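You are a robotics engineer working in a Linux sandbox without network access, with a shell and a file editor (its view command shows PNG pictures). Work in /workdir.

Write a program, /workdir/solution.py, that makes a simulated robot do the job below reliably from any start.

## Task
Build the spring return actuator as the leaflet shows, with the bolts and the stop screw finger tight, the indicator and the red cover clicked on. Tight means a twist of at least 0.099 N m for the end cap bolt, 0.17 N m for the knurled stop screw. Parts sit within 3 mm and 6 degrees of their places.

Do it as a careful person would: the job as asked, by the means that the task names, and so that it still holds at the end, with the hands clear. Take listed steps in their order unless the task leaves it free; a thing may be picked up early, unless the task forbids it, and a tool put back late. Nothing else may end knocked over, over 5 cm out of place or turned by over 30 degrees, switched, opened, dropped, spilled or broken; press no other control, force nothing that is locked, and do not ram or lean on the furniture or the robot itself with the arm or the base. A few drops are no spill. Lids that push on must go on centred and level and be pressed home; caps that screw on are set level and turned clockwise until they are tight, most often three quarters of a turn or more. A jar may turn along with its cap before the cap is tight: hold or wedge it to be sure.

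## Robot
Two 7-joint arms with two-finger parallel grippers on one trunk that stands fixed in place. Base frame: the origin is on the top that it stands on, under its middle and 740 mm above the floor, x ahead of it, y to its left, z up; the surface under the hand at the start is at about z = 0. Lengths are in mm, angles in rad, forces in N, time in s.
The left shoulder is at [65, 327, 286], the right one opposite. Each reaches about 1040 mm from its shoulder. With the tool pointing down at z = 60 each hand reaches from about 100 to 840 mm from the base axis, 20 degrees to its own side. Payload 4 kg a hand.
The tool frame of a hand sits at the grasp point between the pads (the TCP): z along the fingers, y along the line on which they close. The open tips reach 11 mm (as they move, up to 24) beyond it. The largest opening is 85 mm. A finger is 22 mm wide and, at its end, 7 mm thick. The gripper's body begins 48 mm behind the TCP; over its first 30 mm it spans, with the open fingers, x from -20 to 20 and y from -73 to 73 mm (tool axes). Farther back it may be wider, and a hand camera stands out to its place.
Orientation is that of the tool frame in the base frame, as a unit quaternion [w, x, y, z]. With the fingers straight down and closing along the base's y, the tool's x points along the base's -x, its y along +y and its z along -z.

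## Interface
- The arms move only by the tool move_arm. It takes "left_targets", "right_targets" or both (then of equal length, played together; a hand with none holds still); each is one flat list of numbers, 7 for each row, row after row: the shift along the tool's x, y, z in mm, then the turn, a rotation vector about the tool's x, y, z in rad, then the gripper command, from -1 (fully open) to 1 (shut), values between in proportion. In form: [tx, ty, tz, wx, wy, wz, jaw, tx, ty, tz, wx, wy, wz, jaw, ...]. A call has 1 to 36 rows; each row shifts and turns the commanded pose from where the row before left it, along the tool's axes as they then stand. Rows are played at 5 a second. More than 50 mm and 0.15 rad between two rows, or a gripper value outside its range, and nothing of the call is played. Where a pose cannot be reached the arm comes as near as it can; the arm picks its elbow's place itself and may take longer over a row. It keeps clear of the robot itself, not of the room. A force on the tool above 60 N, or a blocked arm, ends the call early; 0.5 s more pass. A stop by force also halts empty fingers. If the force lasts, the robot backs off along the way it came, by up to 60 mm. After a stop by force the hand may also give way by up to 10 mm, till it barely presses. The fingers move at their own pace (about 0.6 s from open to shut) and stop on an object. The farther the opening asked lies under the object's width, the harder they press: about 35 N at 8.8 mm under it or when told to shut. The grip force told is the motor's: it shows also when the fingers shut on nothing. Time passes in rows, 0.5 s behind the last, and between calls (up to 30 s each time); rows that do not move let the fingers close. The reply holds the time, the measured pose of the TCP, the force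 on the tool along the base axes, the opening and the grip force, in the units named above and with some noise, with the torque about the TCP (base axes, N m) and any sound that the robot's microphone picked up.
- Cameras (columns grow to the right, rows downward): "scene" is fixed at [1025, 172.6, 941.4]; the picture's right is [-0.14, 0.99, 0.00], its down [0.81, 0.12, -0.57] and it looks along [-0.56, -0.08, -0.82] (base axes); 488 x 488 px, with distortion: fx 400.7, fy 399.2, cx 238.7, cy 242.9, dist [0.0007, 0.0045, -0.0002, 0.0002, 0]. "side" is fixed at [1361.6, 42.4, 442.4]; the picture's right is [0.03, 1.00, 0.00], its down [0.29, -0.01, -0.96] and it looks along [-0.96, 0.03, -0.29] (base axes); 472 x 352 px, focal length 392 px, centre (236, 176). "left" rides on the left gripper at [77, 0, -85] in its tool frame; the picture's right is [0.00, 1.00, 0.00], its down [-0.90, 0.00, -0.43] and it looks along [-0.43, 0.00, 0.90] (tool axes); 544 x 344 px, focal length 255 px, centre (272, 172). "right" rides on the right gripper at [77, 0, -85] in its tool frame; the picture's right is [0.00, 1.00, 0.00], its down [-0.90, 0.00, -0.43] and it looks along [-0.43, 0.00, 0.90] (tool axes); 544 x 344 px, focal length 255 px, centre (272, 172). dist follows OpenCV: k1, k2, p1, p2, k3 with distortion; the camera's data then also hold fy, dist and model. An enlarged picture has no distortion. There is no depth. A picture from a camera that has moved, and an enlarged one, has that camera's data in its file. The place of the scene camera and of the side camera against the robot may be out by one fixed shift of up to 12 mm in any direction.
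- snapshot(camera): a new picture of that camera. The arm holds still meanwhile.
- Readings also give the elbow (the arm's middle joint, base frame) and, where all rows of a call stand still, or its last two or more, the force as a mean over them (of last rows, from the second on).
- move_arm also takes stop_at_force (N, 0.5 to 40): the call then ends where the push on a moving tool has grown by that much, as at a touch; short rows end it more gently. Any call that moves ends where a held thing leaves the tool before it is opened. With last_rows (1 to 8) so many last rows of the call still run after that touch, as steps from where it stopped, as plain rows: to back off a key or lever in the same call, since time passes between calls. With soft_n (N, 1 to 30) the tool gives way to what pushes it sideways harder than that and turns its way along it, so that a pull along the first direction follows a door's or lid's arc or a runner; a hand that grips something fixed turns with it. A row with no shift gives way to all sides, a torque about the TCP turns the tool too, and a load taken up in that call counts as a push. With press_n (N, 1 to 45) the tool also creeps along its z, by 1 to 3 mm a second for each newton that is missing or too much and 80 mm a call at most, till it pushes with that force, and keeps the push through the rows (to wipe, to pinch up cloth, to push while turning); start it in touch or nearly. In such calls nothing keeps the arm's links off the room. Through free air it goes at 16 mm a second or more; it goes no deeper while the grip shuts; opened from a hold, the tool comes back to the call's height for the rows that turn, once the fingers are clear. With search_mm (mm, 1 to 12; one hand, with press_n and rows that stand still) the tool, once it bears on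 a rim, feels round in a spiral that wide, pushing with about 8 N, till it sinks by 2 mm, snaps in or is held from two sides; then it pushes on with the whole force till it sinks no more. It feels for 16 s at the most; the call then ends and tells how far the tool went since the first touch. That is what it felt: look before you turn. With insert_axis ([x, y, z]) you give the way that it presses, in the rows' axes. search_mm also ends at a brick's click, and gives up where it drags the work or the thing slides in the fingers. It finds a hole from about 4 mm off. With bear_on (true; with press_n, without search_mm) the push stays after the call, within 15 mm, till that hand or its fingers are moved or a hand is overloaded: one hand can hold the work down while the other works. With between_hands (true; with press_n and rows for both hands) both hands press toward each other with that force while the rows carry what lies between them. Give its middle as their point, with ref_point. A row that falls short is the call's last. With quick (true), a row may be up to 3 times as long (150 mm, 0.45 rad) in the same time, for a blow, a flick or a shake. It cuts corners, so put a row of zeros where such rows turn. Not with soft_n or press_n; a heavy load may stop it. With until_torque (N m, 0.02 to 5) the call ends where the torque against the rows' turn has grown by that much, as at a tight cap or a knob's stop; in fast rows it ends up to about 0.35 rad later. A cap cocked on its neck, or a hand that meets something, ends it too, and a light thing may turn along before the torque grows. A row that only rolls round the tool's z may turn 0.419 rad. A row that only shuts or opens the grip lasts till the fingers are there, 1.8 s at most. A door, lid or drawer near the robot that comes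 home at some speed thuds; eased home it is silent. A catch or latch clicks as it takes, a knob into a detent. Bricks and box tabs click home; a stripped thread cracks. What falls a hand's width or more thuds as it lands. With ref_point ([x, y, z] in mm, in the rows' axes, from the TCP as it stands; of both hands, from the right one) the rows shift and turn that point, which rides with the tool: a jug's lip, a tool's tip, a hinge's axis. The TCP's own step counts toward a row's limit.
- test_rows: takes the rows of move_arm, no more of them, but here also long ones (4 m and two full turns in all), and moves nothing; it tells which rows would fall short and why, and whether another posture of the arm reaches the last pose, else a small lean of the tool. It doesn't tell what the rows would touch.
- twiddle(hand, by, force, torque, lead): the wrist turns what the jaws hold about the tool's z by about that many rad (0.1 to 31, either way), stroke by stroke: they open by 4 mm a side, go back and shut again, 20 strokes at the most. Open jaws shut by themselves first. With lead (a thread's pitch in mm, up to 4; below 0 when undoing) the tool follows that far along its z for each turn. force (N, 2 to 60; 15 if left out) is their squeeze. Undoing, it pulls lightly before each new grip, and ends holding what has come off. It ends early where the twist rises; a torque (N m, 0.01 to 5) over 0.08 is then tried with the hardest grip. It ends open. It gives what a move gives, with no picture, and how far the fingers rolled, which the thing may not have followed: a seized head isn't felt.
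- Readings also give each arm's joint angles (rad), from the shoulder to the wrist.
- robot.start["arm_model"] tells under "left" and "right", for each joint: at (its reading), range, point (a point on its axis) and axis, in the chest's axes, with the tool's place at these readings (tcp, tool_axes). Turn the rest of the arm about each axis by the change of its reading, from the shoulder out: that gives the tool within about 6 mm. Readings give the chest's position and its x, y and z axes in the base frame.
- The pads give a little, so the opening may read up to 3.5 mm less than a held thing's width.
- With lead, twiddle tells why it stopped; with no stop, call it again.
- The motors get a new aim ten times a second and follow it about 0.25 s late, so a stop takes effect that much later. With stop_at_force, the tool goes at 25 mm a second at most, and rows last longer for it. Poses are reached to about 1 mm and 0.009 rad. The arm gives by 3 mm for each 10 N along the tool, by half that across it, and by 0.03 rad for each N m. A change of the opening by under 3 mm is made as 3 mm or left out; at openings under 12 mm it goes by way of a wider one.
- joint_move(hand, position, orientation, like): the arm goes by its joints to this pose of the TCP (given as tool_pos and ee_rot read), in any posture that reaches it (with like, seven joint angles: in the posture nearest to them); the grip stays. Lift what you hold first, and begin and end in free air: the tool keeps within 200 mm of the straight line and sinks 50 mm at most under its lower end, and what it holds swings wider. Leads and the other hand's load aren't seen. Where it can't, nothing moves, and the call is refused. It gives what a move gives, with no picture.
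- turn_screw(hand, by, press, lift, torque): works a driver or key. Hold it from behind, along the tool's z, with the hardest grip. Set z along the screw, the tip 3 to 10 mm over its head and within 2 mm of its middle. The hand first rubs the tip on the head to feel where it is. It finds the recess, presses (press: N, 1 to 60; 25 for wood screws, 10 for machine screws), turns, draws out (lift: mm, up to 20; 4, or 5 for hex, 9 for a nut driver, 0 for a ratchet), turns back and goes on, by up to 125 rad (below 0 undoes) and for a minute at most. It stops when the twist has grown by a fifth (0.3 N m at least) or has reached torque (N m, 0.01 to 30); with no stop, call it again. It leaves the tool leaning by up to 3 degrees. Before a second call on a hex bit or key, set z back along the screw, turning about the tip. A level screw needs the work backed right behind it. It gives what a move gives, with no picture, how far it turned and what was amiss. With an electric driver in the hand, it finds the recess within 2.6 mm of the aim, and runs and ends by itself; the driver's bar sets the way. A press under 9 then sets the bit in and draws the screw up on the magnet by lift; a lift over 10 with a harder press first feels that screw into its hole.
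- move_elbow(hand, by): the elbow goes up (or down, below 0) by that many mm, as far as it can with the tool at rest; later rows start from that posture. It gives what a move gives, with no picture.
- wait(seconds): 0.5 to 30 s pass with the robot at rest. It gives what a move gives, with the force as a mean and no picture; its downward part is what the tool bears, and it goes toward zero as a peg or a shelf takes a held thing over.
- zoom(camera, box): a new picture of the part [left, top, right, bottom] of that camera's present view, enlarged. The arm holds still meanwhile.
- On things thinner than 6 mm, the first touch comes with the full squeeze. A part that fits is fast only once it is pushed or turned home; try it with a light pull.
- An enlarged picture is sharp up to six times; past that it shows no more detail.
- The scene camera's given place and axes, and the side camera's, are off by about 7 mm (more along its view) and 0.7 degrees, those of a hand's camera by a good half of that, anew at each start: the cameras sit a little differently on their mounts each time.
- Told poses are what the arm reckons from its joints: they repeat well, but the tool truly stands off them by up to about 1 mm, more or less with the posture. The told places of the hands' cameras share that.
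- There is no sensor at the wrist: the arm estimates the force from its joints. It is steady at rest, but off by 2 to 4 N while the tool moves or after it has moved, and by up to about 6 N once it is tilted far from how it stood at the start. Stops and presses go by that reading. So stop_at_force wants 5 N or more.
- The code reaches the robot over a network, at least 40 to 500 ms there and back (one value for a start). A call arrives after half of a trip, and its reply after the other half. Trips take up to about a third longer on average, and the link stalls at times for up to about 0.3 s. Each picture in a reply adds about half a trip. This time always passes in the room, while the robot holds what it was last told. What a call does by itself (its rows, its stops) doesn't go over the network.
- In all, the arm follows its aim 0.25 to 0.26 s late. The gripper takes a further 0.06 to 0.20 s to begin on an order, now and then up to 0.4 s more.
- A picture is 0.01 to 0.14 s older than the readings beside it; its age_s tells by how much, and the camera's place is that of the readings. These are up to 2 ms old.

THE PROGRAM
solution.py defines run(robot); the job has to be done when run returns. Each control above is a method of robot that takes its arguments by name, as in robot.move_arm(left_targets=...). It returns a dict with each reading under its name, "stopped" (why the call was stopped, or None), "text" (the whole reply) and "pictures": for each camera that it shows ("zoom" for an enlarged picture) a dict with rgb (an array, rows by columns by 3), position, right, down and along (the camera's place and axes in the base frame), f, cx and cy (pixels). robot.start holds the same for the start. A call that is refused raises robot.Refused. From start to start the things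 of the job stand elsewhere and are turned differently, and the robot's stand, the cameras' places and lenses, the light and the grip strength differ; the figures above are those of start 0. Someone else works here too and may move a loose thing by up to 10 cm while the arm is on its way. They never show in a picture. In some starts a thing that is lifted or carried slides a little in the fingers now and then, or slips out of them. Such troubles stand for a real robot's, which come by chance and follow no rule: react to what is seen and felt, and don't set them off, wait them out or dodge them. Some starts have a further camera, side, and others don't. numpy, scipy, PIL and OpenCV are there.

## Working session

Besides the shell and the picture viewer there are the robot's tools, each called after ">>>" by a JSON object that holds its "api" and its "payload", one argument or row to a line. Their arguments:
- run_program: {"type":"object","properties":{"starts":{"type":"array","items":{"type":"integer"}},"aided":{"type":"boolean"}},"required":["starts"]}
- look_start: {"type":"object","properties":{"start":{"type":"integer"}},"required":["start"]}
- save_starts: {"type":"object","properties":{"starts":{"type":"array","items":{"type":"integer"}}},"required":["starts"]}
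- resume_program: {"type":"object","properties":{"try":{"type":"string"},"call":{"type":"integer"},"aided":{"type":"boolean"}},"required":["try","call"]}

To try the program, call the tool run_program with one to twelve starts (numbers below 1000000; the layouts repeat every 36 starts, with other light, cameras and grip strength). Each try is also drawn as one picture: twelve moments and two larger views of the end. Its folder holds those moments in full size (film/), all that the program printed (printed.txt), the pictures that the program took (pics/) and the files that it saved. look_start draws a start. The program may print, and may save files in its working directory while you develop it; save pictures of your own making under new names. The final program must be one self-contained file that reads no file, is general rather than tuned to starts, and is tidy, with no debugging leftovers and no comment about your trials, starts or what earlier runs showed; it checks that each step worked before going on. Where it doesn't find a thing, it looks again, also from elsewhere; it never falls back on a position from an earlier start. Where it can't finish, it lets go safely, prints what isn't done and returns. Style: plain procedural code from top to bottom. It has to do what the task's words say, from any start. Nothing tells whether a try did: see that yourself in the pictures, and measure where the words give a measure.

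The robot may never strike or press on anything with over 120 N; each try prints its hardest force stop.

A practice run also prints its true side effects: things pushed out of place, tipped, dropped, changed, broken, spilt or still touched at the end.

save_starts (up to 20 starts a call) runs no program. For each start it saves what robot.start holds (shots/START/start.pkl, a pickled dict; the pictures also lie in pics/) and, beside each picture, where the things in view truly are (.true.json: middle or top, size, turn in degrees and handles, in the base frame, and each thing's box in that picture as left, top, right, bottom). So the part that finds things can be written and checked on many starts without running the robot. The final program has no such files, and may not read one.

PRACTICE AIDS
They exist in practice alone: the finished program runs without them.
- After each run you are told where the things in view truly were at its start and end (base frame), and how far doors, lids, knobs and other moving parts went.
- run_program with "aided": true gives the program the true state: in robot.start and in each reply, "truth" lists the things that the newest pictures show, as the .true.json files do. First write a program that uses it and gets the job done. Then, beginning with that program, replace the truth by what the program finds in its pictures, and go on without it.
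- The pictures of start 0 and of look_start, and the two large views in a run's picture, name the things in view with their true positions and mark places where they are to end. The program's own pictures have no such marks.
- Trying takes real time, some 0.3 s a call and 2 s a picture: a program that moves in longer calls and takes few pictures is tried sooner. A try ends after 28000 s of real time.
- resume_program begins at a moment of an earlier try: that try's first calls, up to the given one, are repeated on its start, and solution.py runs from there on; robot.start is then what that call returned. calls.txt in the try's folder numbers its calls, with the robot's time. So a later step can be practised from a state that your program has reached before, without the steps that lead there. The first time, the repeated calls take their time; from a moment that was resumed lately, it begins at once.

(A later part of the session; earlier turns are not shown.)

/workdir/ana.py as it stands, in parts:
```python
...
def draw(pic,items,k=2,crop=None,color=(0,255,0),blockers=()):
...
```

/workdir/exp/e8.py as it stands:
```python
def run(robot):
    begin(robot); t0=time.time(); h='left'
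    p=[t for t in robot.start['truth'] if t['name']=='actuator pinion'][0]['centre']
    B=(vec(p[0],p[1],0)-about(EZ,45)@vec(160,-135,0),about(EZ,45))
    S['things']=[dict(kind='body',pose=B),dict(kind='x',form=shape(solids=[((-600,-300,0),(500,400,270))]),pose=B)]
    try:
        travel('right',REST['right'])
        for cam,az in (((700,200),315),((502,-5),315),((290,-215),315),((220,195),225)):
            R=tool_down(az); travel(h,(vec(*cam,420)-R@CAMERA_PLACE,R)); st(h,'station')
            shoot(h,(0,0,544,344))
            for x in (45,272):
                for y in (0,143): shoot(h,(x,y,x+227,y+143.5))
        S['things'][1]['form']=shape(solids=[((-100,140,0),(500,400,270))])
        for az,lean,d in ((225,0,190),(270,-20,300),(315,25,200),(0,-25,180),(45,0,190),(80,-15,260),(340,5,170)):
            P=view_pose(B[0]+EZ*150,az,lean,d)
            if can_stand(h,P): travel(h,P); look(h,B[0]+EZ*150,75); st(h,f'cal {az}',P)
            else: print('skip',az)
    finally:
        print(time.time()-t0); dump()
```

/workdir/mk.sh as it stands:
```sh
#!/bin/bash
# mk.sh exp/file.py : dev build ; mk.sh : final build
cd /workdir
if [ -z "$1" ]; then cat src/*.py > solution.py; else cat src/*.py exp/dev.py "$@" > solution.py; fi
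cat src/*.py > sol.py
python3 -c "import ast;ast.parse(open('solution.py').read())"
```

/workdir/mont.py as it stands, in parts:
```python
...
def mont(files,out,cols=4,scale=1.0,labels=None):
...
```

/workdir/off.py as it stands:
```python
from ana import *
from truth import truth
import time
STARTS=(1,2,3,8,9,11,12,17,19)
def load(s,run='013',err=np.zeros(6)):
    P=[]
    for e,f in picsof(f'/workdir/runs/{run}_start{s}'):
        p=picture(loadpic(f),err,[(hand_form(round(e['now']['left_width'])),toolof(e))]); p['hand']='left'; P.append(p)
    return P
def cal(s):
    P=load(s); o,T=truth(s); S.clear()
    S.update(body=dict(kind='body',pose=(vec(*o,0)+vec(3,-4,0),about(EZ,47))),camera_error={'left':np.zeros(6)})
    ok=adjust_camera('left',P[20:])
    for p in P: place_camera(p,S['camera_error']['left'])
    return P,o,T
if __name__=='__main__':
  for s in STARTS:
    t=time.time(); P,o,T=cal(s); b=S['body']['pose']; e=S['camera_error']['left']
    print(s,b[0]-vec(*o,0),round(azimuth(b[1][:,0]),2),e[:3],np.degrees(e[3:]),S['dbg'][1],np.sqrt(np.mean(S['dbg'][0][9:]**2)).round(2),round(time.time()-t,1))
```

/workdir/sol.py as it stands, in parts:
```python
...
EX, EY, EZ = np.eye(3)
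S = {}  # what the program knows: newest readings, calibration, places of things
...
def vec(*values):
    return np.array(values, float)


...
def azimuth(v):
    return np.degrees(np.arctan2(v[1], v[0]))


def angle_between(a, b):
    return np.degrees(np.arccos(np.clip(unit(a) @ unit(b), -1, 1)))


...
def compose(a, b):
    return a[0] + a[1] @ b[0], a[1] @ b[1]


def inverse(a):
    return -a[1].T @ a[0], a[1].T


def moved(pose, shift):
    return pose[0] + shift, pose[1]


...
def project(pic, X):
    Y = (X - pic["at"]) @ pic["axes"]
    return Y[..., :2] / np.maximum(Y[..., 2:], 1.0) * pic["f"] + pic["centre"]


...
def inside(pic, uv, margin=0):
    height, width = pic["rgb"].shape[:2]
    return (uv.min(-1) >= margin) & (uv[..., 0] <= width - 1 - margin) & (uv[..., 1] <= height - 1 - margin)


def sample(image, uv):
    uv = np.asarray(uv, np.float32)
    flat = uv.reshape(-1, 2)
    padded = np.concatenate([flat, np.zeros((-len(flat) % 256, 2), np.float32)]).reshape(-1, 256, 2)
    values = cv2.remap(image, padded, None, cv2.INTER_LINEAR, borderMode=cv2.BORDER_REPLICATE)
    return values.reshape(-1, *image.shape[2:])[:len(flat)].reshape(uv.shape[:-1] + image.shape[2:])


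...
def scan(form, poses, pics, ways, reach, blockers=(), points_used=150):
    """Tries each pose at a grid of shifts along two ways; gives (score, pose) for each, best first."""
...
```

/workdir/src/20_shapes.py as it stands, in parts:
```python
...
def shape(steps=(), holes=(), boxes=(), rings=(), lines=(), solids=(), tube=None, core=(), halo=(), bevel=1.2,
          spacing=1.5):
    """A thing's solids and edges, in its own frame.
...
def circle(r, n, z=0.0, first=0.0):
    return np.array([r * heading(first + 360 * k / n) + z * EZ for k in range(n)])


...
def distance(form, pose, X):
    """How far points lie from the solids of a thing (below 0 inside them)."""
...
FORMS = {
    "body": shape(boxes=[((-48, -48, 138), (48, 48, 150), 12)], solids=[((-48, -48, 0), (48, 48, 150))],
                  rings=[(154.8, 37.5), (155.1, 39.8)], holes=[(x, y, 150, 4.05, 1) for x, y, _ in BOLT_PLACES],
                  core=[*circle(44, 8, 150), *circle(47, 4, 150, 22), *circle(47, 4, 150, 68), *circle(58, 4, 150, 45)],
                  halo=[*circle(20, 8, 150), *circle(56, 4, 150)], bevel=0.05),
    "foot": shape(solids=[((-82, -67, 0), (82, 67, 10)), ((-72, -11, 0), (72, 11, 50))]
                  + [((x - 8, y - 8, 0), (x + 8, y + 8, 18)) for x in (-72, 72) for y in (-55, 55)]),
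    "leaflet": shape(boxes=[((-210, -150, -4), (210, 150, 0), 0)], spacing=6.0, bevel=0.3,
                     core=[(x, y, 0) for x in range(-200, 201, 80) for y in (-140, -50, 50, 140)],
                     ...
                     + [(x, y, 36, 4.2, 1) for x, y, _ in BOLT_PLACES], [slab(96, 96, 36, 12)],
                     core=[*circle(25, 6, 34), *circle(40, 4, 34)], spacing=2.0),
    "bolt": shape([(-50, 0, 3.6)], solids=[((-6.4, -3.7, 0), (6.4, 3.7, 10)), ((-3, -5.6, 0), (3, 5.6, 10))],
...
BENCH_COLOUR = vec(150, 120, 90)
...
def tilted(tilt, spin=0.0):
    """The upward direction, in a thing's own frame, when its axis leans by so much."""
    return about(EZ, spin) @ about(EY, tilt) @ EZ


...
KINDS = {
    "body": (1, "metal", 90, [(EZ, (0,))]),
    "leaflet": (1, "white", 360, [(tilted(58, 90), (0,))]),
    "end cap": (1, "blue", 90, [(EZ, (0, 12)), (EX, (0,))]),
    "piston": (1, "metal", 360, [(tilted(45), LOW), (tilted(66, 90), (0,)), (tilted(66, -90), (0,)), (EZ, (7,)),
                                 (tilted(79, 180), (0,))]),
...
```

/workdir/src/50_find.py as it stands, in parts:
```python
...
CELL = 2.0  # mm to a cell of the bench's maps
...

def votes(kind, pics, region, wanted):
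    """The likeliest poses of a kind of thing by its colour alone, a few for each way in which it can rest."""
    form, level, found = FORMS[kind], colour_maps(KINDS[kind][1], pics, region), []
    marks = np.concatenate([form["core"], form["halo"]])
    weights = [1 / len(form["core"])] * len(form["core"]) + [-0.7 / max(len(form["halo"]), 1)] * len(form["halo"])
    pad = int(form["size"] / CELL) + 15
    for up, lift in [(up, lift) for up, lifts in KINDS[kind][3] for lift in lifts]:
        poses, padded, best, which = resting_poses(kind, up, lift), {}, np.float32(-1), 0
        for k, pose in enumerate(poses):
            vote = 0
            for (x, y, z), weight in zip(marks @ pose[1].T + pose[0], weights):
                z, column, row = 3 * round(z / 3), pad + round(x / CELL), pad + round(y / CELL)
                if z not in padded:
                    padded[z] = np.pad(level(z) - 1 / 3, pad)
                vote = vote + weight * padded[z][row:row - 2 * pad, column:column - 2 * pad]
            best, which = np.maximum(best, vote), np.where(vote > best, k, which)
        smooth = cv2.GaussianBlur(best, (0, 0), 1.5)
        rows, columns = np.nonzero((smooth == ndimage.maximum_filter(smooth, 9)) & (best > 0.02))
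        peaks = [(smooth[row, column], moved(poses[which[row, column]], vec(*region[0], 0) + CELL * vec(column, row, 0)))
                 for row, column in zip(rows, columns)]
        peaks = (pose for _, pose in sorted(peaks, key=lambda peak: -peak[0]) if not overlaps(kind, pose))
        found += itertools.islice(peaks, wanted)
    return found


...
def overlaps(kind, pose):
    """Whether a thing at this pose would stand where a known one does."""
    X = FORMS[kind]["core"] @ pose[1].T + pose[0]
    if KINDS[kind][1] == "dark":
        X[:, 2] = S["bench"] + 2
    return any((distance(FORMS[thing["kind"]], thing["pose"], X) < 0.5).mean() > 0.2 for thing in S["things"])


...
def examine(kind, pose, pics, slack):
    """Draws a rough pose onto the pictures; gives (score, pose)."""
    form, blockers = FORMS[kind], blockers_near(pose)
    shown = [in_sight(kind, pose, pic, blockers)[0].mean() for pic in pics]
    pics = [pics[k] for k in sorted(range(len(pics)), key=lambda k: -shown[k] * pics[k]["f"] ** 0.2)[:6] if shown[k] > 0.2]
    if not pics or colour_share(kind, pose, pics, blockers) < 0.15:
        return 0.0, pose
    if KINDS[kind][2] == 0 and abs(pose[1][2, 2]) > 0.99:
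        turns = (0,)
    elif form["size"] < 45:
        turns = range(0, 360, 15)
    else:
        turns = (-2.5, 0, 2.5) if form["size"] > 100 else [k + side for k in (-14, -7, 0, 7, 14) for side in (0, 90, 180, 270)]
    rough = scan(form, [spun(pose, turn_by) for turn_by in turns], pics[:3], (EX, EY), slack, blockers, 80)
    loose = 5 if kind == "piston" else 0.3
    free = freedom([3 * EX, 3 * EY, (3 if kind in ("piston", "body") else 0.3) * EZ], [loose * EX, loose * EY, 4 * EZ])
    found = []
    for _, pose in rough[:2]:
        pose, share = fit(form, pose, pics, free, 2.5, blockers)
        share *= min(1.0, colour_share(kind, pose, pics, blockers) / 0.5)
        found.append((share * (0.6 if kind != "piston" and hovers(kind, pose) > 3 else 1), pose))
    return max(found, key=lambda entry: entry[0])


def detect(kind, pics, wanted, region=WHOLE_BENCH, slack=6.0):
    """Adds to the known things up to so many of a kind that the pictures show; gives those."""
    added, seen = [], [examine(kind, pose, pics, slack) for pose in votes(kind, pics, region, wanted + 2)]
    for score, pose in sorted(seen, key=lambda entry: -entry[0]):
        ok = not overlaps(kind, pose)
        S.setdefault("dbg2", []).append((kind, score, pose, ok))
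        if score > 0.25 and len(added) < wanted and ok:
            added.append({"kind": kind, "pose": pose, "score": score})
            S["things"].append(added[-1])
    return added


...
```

View /workdir/v/a.png

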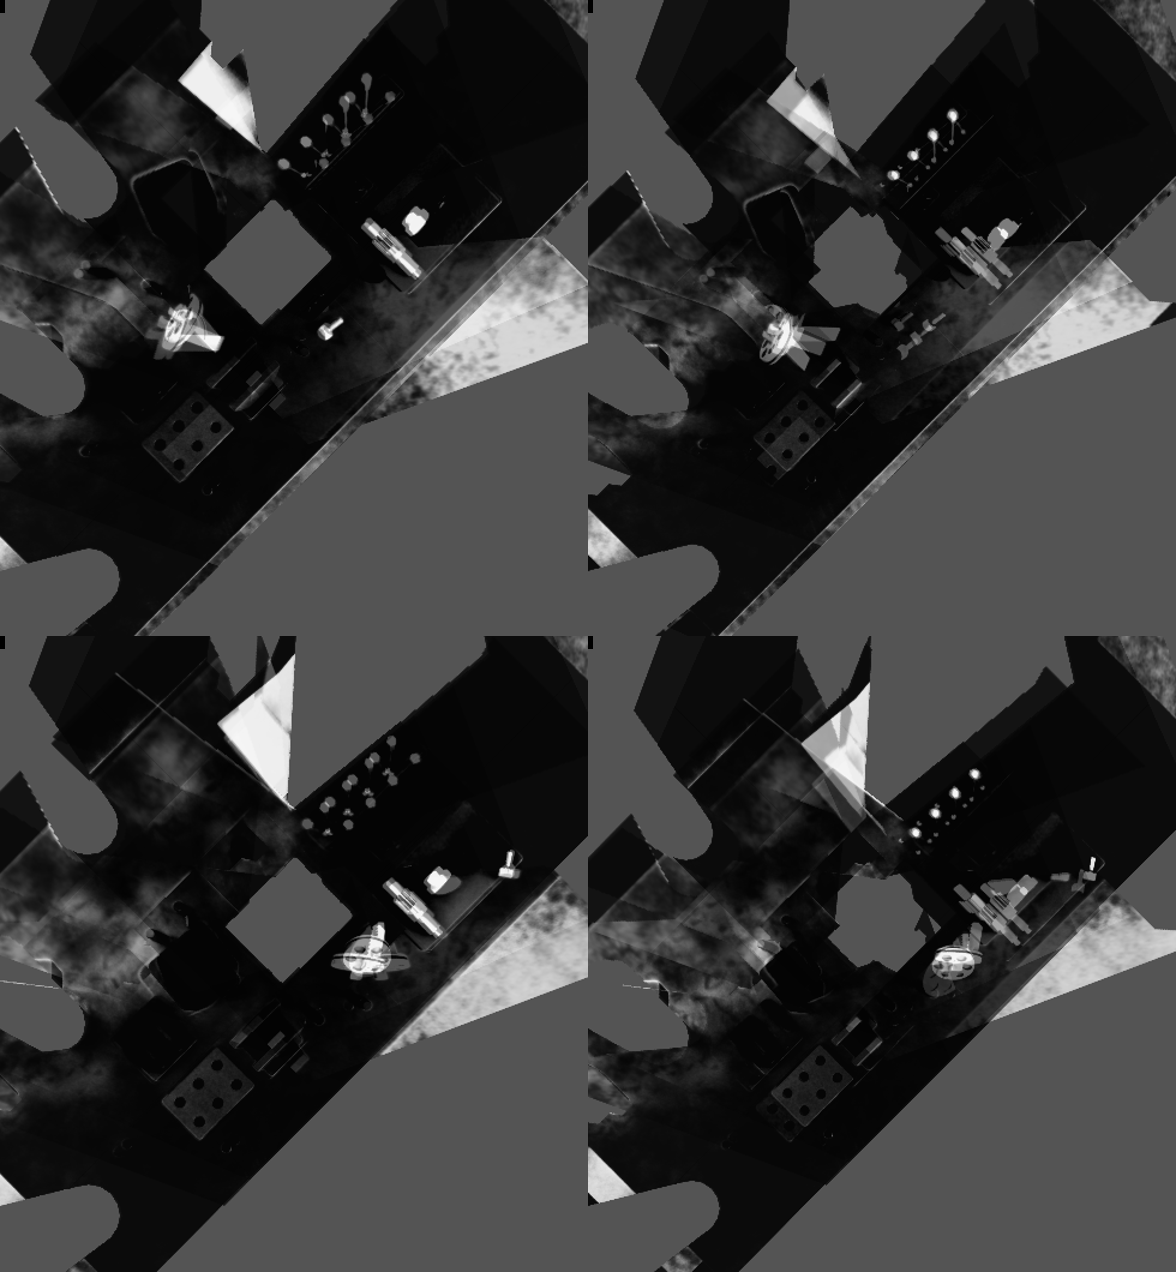

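```bash
cd /workdir && python3 - <<'E'
p='/workdir/src/20_shapes.py'; s=open(p).read()
s=s.replace('''"leaflet": shape(boxes=[((-210, -150, -4), (210, 150, 0), 0)], spacing=6.0, bevel=0.3,''','''"leaflet": shape(boxes=[((-210, -150, -4), (210, 150, 0), 0)], solids=[((-210, -150, -120), (210, 150, -4))],
                     spacing=6.0, bevel=0.3,''')
s=s.replace('tilted(58, 90), (0,)','tilted(58, 90), (-61,)')
s=s.replace('core=[*circle(25, 6, 34), *circle(40, 4, 34)], spacing=2.0)','core=[*circle(25, 4, 34), *circle(43, 4, 34), *circle(48, 4, 34, 28), *circle(48, 4, 34, 62)],\n                     spacing=2.0)')
open(p,'w').write(s)
p='/workdir/src/50_find.py'; s=open(p).read()
s=s.replace('''def votes(kind''','''def halo(form, R):
    """Points round a thing, level with its core, at which its colour has ended."""
    if len(form["halo"]):
        return form["halo"]
    outward = np.concatenate([circle(r, 12) for r in (8, 12, 16, 21)]) @ R
    X = (form["core"][:, None] + outward).reshape(-1, 3)
    X = X[np.abs(distance(form, (np.zeros(3), np.eye(3)), X) - 7) < 2]
    return X[np.argsort(np.arctan2(*(X @ R.T).T[:2]))][np.linspace(0, len(X) - 1, 16).astype(int)]


def votes(kind''')
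s=s.replace('''    marks = np.concatenate([form["core"], form["halo"]])
    weights = [1 / len(form["core"])] * len(form["core"]) + [-0.7 / max(len(form["halo"]), 1)] * len(form["halo"])
    pad = int(form["size"] / CELL) + 15
''','''    pad = int(form["size"] / CELL) + 15
''')
s=s.replace('''        for k, pose in enumerate(poses):
            vote = 0
''','''        core, rim = form["core"], halo(form, poses[0][1])
        marks, weights = np.concatenate([core, rim]), [1 / len(core)] * len(core) + [-0.9 / len(rim)] * len(rim)
        for k, pose in enumerate(poses):
            vote = 0
''')
s=s.replace("(best > 0.02)","(best > 0.08)")
a=s.index('    if KINDS[kind][2] == 0 and abs(pose[1][2, 2]) > 0.99:'); b=s.index('    rough = scan(')
s=s[:a]+'''    span = max(KINDS[kind][2], 1) if abs(pose[1][2, 2]) > 0.99 else 360
    step = min(15, 280 / np.linalg.norm((form["skin"] @ pose[1].T)[:, :2], axis=1).max())
    turns = np.arange(0, span, step) if span < 52 * step else (step * np.arange(-3, 4) + vec(0, 180)[:, None]).ravel()
'''+s[b:]
open(p,'w').write(s)
E
./mk.sh exp/e8.py; cat > t8.py <<'E'
from off import *
import sys
def prep(s):
    P,o,T=cal(s); B=S['body']['pose']; tiles=[p for k,p in enumerate(P[:20]) if k%5]
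    g=np.array([(x,y,0) for x in range(100,700,20) for y in range(-200,400,20)],float)
    c=np.concatenate([sample(p['rgb'],project(p,g))[inside(p,project(p,g))] for p in tiles]); c=c[(c[:,0]>1.2*c[:,2])&(c[:,1]>c[:,2])&(c[:,0]>c[:,1])]
    S['gain']=BENCH_COLOUR/np.median(c,0); S['things']=[]
    return P,tiles,B,T
SHOW=('body','leaflet','end cap','piston','pinion','bolt','stop screw')
if __name__=='__main__':
  for s in map(int,sys.argv[1:]):
    P,tiles,B,T=prep(s); t0=time.time(); print('START',s)
    for kind,(n,*_) in KINDS.items():
        t=time.time(); S['dbg2']=[]
        add=detect(kind,P[:20] if kind not in('body','leaflet') else P[:20:5],n)
        if kind=='body': S['things']=[S['body'],dict(kind='foot',pose=B)]
        inb=lambda p:compose(inverse(B),p)
        nxt=[round(sc,2) for k,sc,p,ok in S['dbg2'] if ok and all(p is not a['pose'] for a in add)][:1]
        if kind in SHOW or len(add)<n or min(a['score'] for a in add)<max(nxt+[0.2])+0.12:
          print(f'  {kind:13} {time.time()-t:4.1f}s',' '.join(f"[{a['score']:.2f} {np.round(inb(a['pose'])[0]).astype(int).tolist()} T{angle_between(a['pose'][1][:,2],EZ):.0f} y{azimuth(inb(a['pose'])[1][:,0]):.0f}]" for a in add),'| next',nxt)
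    print('  total',round(time.time()-t0))
    ims=[draw(p,[(FORMS[t['kind']],t['pose']) for t in S['things']],1,blockers=[(FORMS['body'],moved(B,-2*EZ))]) for p in tiles]
    mont(ims,f'v/d{s}.png',4,1.0)
E
export OMP_NUM_THREADS=1 OPENBLAS_NUM_THREADS=1; (python3 t8.py 2 9 1 3 > v/o1.txt &  python3 t8.py 8 11 12 17 19 > v/o2.txt; wait); cat v/o1.txt v/o2.txt
```

```text
START 2
  body           1.0s [0.76 [1, -1, 0] T0 y0] | next [0.27]
  leaflet        1.1s [0.82 [251, 200, 130] T58 y0] | next []
  end cap        5.3s [0.67 [-183, 131, 0] T0 y-11] | next [0.21]
  piston        11.6s [0.63 [-131, -88, 75] T7 y48] | next [0.23]
  pinion         3.6s [0.45 [161, -134, 19] T90 y90] | next []
  bolt           4.6s [0.58 [241, 54, 54] T0 y-1] [0.54 [287, 55, 54] T0 y-0] [0.52 [196, 55, 54] T0 y1] [0.44 [150, 55, 54] T0 y-14] | next [0.38]
  stop screw     4.3s [0.51 [241, -196, 17] T90 y65] | next [0.47]
  total 62
START 9
  body           0.7s [0.77 [0, 0, 0] T0 y-0] | next [0.24]
  leaflet        1.1s [0.80 [218, 226, 130] T58 y6] | next []
  end cap        4.0s [0.72 [-178, 31, 0] T0 y86] | next [0.2]
  piston        13.7s [0.65 [64, -151, 37] T45 y143] | next [0.18]
  washer stand   0.7s [0.47 [201, -17, 0] T0 y177] | next [0.42]
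  pinion         3.4s [0.50 [160, -135, 19] T90 y90] | next [0.1]
  bolt           4.7s [0.53 [193, 55, 54] T0 y-0] [0.50 [285, 55, 54] T0 y-2] [0.48 [239, 55, 54] T0 y-1] [0.47 [148, 54, 54] T0 y-0] | next [0.36]
  stop screw     4.6s [0.46 [111, -17, 11] T90 y112] | next [0.38]
  total 62
START 1
  body           1.2s [0.83 [0, 0, 0] T0 y90] | next [0.08]
  leaflet        0.9s  | next [0.12]
  end cap        4.9s [0.73 [-108, 171, 0] T0 y-28] | next [0.05]
  piston        12.9s [0.72 [53, -149, 36] T44 y142] | next [0.38]
  pinion         3.2s [0.46 [160, -135, 19] T90 y90] | next [0.13]
  bolt           4.8s [0.46 [240, 55, 54] T0 y1] [0.44 [286, 55, 54] T0 y-1] [0.42 [194, 55, 54] T0 y-0] [0.42 [148, 55, 54] T0 y-0] | next [0.41]
  stop screw     4.1s [0.50 [240, -196, 17] T90 y56] | next [0.25]
  total 60
START 3
  body           1.1s [0.86 [0, -1, -1] T0 y0] | next [0.23]
  leaflet        1.0s [0.84 [277, 230, 130] T58 y-6] | next []
  end cap        5.3s [0.74 [-143, -21, -1] T0 y90] | next [0.17]
  piston        13.0s [0.73 [-54, 197, 35] T44 y18] | next [0.2]
  pinion         3.3s [0.51 [160, -135, 19] T90 y90] | next [0.12]
  bolt           3.5s [0.52 [286, 54, 54] T0 y0] [0.48 [194, 54, 54] T0 y1] [0.46 [148, 54, 54] T0 y1] [0.45 [240, 54, 54] T0 y-0] | next [0.36]
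  stop screw     3.7s [0.51 [380, -236, 11] T90 y86] | next [0.37]
  total 61
START 8
  body           0.9s [0.80 [0, 0, -1] T0 y90] | next [0.16]
  leaflet        1.1s [0.85 [246, 219, 130] T58 y-18] | next []
  end cap        3.6s [0.72 [-4, -199, 0] T0 y67] | next [0.13]
  piston        10.8s [0.68 [-496, -5, 35] T45 y-65] | next [0.21]
  washer stand   0.7s [0.67 [-511, -308, 0] T0 y91] | next [0.59]
  pinion         3.2s [0.50 [161, -135, 19] T90 y90] | next [0.15]
  bolt           4.2s [0.55 [241, 54, 54] T0 y-0] [0.53 [76, 372, 6] T87 y-107] [0.53 [287, 54, 54] T0 y-0] [0.49 [195, 55, 54] T0 y1] | next [0.46]
  stop screw     3.6s [0.49 [418, -78, 11] T90 y87] | next [0.19]
  total 58
START 11
  body           1.1s [0.79 [0, 0, 0] T0 y90] | next [0.19]
  leaflet        1.0s [0.87 [332, 226, 130] T58 y5] | next []
  end cap        4.9s [0.73 [-37, 164, 0] T0 y68] | next [0.17]
  piston        14.7s [0.64 [-179, 22, 36] T45 y-69] | next [0.15]
  pinion         3.1s [0.45 [160, -135, 19] T90 y90] | next []
  bolt           5.1s [0.45 [239, 55, 54] T0 y1] [0.45 [285, 54, 54] T0 y13] [0.44 [194, 55, 54] T0 y1] [0.40 [147, 55, 54] T0 y0] | next [0.39]
  stop screw     4.2s [0.54 [-8, -152, 11] T90 y171] | next [0.36]
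  total 65
START 12
  body           0.7s [0.73 [1, -1, -1] T0 y90] | next [0.3]
  leaflet        1.0s [0.88 [227, 226, 130] T58 y-8] | next []
  end cap        4.3s [0.60 [-55, -120, 0] T0 y-13] | next [0.13]
  piston        10.4s [0.69 [-218, -185, 39] T66 y-67] | next [0.15]
  pinion         3.4s [0.46 [161, -135, 19] T90 y90] | next [0.08]
  bolt           3.7s [0.50 [287, 54, 54] T0 y-0] [0.49 [241, 54, 54] T0 y-1] [0.44 [149, 55, 54] T0 y-47] [0.44 [195, 54, 54] T0 y-0] | next [0.37]
  stop screw     3.8s [0.48 [415, -163, 11] T90 y-68] | next [0.41]
  total 57
START 17
  body           0.8s [0.62 [1, 0, 0] T0 y90] | next [0.25]
  leaflet        1.0s [0.78 [291, 231, 130] T58 y2] | next []
  end cap        3.4s [0.61 [43, -124, 0] T0 y-7] | next [0.13]
  piston        12.4s [0.56 [3, 111, 35] T44 y117] | next [0.19]
  pinion         3.3s [0.41 [162, -136, 19] T90 y90] | next []
  bolt           4.8s [0.46 [241, 54, 54] T0 y12] [0.44 [287, 54, 54] T0 y14] [0.39 [149, 55, 54] T0 y0] [0.38 [82, 326, 6] T87 y-91] | next [0.36]
  stop screw     3.6s [0.37 [75, 94, 11] T90 y112] | next [0.26]
  total 58
START 19
  body           0.8s [0.85 [-1, 0, 0] T0 y90] | next [0.33]
  leaflet        1.0s [0.75 [354, 187, 130] T58 y-6] | next []
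  end cap        4.8s [0.76 [-169, 43, 0] T0 y85] | next [0.18]
  piston        12.1s [0.67 [39, -143, 39] T66 y-47] | next [0.22]
  pinion         2.9s [0.44 [160, -135, 19] T90 y90] | next []
  bolt           3.6s [0.50 [286, 55, 54] T0 y-0] [0.46 [240, 55, 54] T0 y-0] [0.45 [194, 55, 54] T0 y1] [0.39 [147, 55, 54] T0 y1] | next [0.36]
  stop screw     3.5s [0.51 [316, -197, 17] T90 y-147] | next [0.28]
  total 54
```

```bash
cd /workdir && python3 - <<'E'
p='/workdir/src/50_find.py'; s=open(p).read()
s=s.replace('''        peaks = (pose for _, pose in sorted(peaks, key=lambda peak: -peak[0]) if not overlaps(kind, pose))
        found += itertools.islice(peaks, wanted)
    return found''','''        peaks = (peak for peak in sorted(peaks, key=lambda peak: -peak[0]) if not overlaps(kind, peak[1]))
        found += itertools.islice(peaks, wanted)
    return found''')
s=s.replace('''[examine(kind, pose, pics, slack) for pose in votes(kind, pics, region, wanted + 2)]
    for score, pose in sorted(seen, key=lambda entry: -entry[0]):
        ok = not overlaps(kind, pose)
        S.setdefault("dbg2", []).append((kind, score, pose, ok))''','''[(*examine(kind, pose, pics, slack), vote) for vote, pose in votes(kind, pics, region, wanted + 2)]
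    for score, pose, vote in sorted(seen, key=lambda entry: -entry[0] * min(entry[2], 0.6)):
        ok = not overlaps(kind, pose)
        S.setdefault("dbg2", []).append((kind, score, pose, ok, vote))''').replace('"score": score}','"score": score, "vote": vote}')
open(p,'w').write(s)
p='/workdir/t8.py'; s=open(p).read()
s=s.replace("nxt=[round(sc,2) for k,sc,p,ok in S['dbg2'] if ok and all(p is not a['pose'] for a in add)][:1]","nxt=[(round(sc,2),round(float(v),2),np.round(inb(p)[0]).astype(int).tolist()) for k,sc,p,ok,v in S['dbg2'] if ok and all(p is not a['pose'] for a in add)][:1]")
s=s.replace("if kind in SHOW or len(add)<n or min(a['score'] for a in add)<max(nxt+[0.2])+0.12:","if kind in SHOW or len(add)<n or min(a['score']*a['vote'] for a in add)<max([0.15]+[x[0]*x[1]*1.6 for x in nxt]):")
s=s.replace("{a['score']:.2f} {np","{a['score']:.2f} v{a['vote']:.2f} {np").replace("y{azimuth(inb(a['pose'])[1][:,0]):.0f}","y{azimuth(inb(a['pose'])[1][:,0 if a['pose'][1][2,2]>0.9 else 2]):.0f}").replace("SHOW=('body','leaflet','end cap','piston','pinion','bolt','stop screw')","SHOW=('pinion','stop screw','bush')")
open(p,'w').write(s)
E
./mk.sh exp/e8.py;export OMP_NUM_THREADS=1 OPENBLAS_NUM_THREADS=1; (python3 t8.py 2 9 1 3 > v/o1.txt &  python3 t8.py 8 11 12 17 19 > v/o2.txt; wait); cat v/o1.txt v/o2.txt
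```

```text
START 2
  pinion         3.6s [0.45 v0.75 [161, -134, 19] T90 y-90] | next []
  bush           4.7s [0.55 v0.68 [219, -128, 23] T90 y-89] | next [(0.18, 0.25, [242, -192, 23])]
  bolt           4.3s [0.58 v0.73 [241, 54, 54] T0 y-1] [0.54 v0.70 [287, 55, 54] T0 y-0] [0.52 v0.74 [196, 55, 54] T0 y1] [0.44 v0.74 [150, 55, 54] T0 y-14] | next [(0.38, 0.61, [42, 294, 12])]
  stop screw     4.4s [0.51 v0.66 [241, -196, 17] T90 y-115] | next [(0.47, 0.54, [47, 291, 11])]
  total 60
START 9
  pinion         3.5s [0.50 v0.78 [160, -135, 19] T90 y-90] | next [(0.1, 0.45, [104, -9, 13])]
  indicator      4.8s [0.37 v0.25 [323, -134, 25] T90 y89] | next [(0.08, 0.14, [324, -137, 8])]
  bush           5.8s [0.44 v0.66 [217, -129, 23] T90 y-91] | next [(0.11, 0.26, [117, -25, 17])]
  bolt           4.8s [0.53 v0.74 [193, 55, 54] T0 y-0] [0.50 v0.72 [285, 55, 54] T0 y-2] [0.48 v0.73 [239, 55, 54] T0 y-1] [0.47 v0.73 [148, 54, 54] T0 y-0] | next [(0.36, 0.66, [-1, 303, 6])]
  stop screw     4.6s [0.46 v0.79 [111, -17, 11] T90 y111] | next [(0.38, 0.57, [4, 297, 11])]
  total 65
START 1
  leaflet        0.9s  | next [(0.12, 0.13, [205, -354, 130])]
  pinion         3.2s [0.46 v0.76 [160, -135, 19] T90 y-90] | next [(0.13, 0.36, [234, -159, 13])]
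  bush           4.8s [0.52 v0.61 [218, -129, 23] T90 y-91] | next [(0.15, 0.28, [238, -195, 17])]
  bolt           4.5s [0.46 v0.65 [240, 55, 54] T0 y1] [0.44 v0.62 [286, 55, 54] T0 y-1] [0.42 v0.72 [194, 55, 54] T0 y-0] [0.42 v0.73 [148, 55, 54] T0 y-0] | next [(0.41, 0.43, [-44, 187, 6])]
  stop screw     4.0s [0.50 v0.65 [240, -196, 17] T90 y-124] | next [(0.25, 0.3, [35, -285, 11])]
  total 58
START 3
  pinion         3.4s [0.51 v0.78 [160, -135, 19] T90 y-90] | next [(0.12, 0.45, [211, -120, 19])]
  bush           4.8s [0.56 v0.66 [218, -129, 23] T90 y-91] | next [(0.3, 0.36, [84, 336, 17])]
  bolt           3.4s [0.52 v0.73 [286, 54, 54] T0 y0] [0.48 v0.76 [194, 54, 54] T0 y1] [0.46 v0.76 [148, 54, 54] T0 y1] [0.45 v0.75 [240, 54, 54] T0 y-0] | next [(0.36, 0.62, [78, 348, 6])]
  stop screw     3.7s [0.51 v0.72 [380, -236, 11] T90 y-94] | next [(0.37, 0.58, [82, 341, 11])]
  total 61
START 8
  pinion         3.0s [0.50 v0.75 [161, -135, 19] T90 y-90] | next [(0.15, 0.44, [420, -69, 13])]
  bush           4.4s [0.57 v0.70 [219, -129, 23] T90 y-91] | next [(0.18, 0.24, [326, -408, 17])]
  bolt           4.2s [0.55 v0.73 [241, 54, 54] T0 y-0] [0.53 v0.63 [76, 372, 6] T87 y73] [0.53 v0.72 [287, 54, 54] T0 y-0] [0.49 v0.75 [195, 55, 54] T0 y1] | next [(0.46, 0.74, [149, 55, 54])]
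  stop screw     3.5s [0.49 v0.76 [418, -78, 11] T90 y87] | next [(0.17, 0.33, [-39, -312, 11])]
  total 56
START 11
  pinion         3.3s [0.45 v0.80 [160, -135, 19] T90 y-90] | next []
  indicator      4.6s [0.47 v0.30 [324, -135, 25] T90 y86] | next [(0.12, 0.21, [323, -137, 8])]
  bush           6.0s [0.43 v0.70 [217, -129, 23] T90 y-91] | next [(0.15, 0.28, [-4, -155, 17])]
  bolt           5.1s [0.45 v0.71 [239, 55, 54] T0 y1] [0.45 v0.70 [285, 54, 54] T0 y13] [0.44 v0.71 [194, 55, 54] T0 y1] [0.40 v0.72 [147, 55, 54] T0 y0] | next [(0.39, 0.63, [121, 310, 6])]
  stop screw     4.6s [0.54 v0.67 [-8, -152, 11] T90 y171] | next [(0.36, 0.61, [123, 304, 11])]
  total 67
START 12
  pinion         3.1s [0.46 v0.78 [161, -135, 19] T90 y-90] | next [(0.08, 0.42, [200, -136, 13])]
  bush           4.2s [0.46 v0.67 [219, -129, 23] T90 y-89] | next [(0.16, 0.1, [-404, 75, 11])]
  spring         8.2s [0.69 v0.57 [-409, 6, 19] T0 y-45] [0.62 v0.56 [-208, 89, 19] T0 y-45] [0.61 v0.55 [-250, -51, 19] T0 y-45] [0.57 v0.57 [-147, -39, 19] T0 y-45] [0.76 v0.35 [-275, -224, 19] T0 y-45] [0.42 v0.39 [27, 79, 19] T0 y-45] | next [(0.24, 0.54, [-402, 1, 25])]
  bolt           3.6s [0.50 v0.70 [287, 54, 54] T0 y-0] [0.49 v0.71 [241, 54, 54] T0 y-1] [0.44 v0.73 [149, 55, 54] T0 y-47] [0.44 v0.74 [195, 54, 54] T0 y-0] | next [(0.37, 0.65, [32, 347, 6])]
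  stop screw     3.6s [0.48 v0.71 [415, -163, 11] T90 y-68] | next [(0.41, 0.47, [38, 342, 11])]
  total 55
START 17
  pinion         3.4s [0.41 v0.76 [162, -136, 19] T90 y-90] | next []
  bush           4.2s [0.38 v0.67 [219, -129, 23] T90 y-93] | next [(0.13, 0.25, [156, -261, 17])]
  seal           0.7s [0.74 v0.54 [-298, 19, 17] T0 y-46] | next [(0.58, 0.53, [-304, 23, 8])]
  bolt           4.4s [0.46 v0.76 [241, 54, 54] T0 y12] [0.44 v0.76 [287, 54, 54] T0 y14] [0.39 v0.79 [149, 55, 54] T0 y0] [0.38 v0.64 [82, 326, 6] T87 y89] | next [(0.36, 0.77, [196, 55, 54])]
  stop screw     3.3s [0.37 v0.66 [75, 94, 11] T90 y112] | next [(0.26, 0.28, [43, -286, 11])]
  total 57
START 19
  pinion         2.9s [0.44 v0.81 [160, -135, 19] T90 y-90] | next []
  bush           4.5s [0.53 v0.67 [217, -129, 23] T90 y-91] | next [(0.28, 0.43, [160, 294, 17])]
  bolt           3.6s [0.50 v0.74 [286, 55, 54] T0 y-0] [0.46 v0.75 [240, 55, 54] T0 y-0] [0.45 v0.75 [194, 55, 54] T0 y1] [0.39 v0.74 [147, 55, 54] T0 y1] | next [(0.36, 0.62, [153, 288, 6])]
  stop screw     3.4s [0.51 v0.73 [316, -197, 17] T90 y-147] | next [(0.28, 0.62, [158, 299, 11])]
  total 53
```

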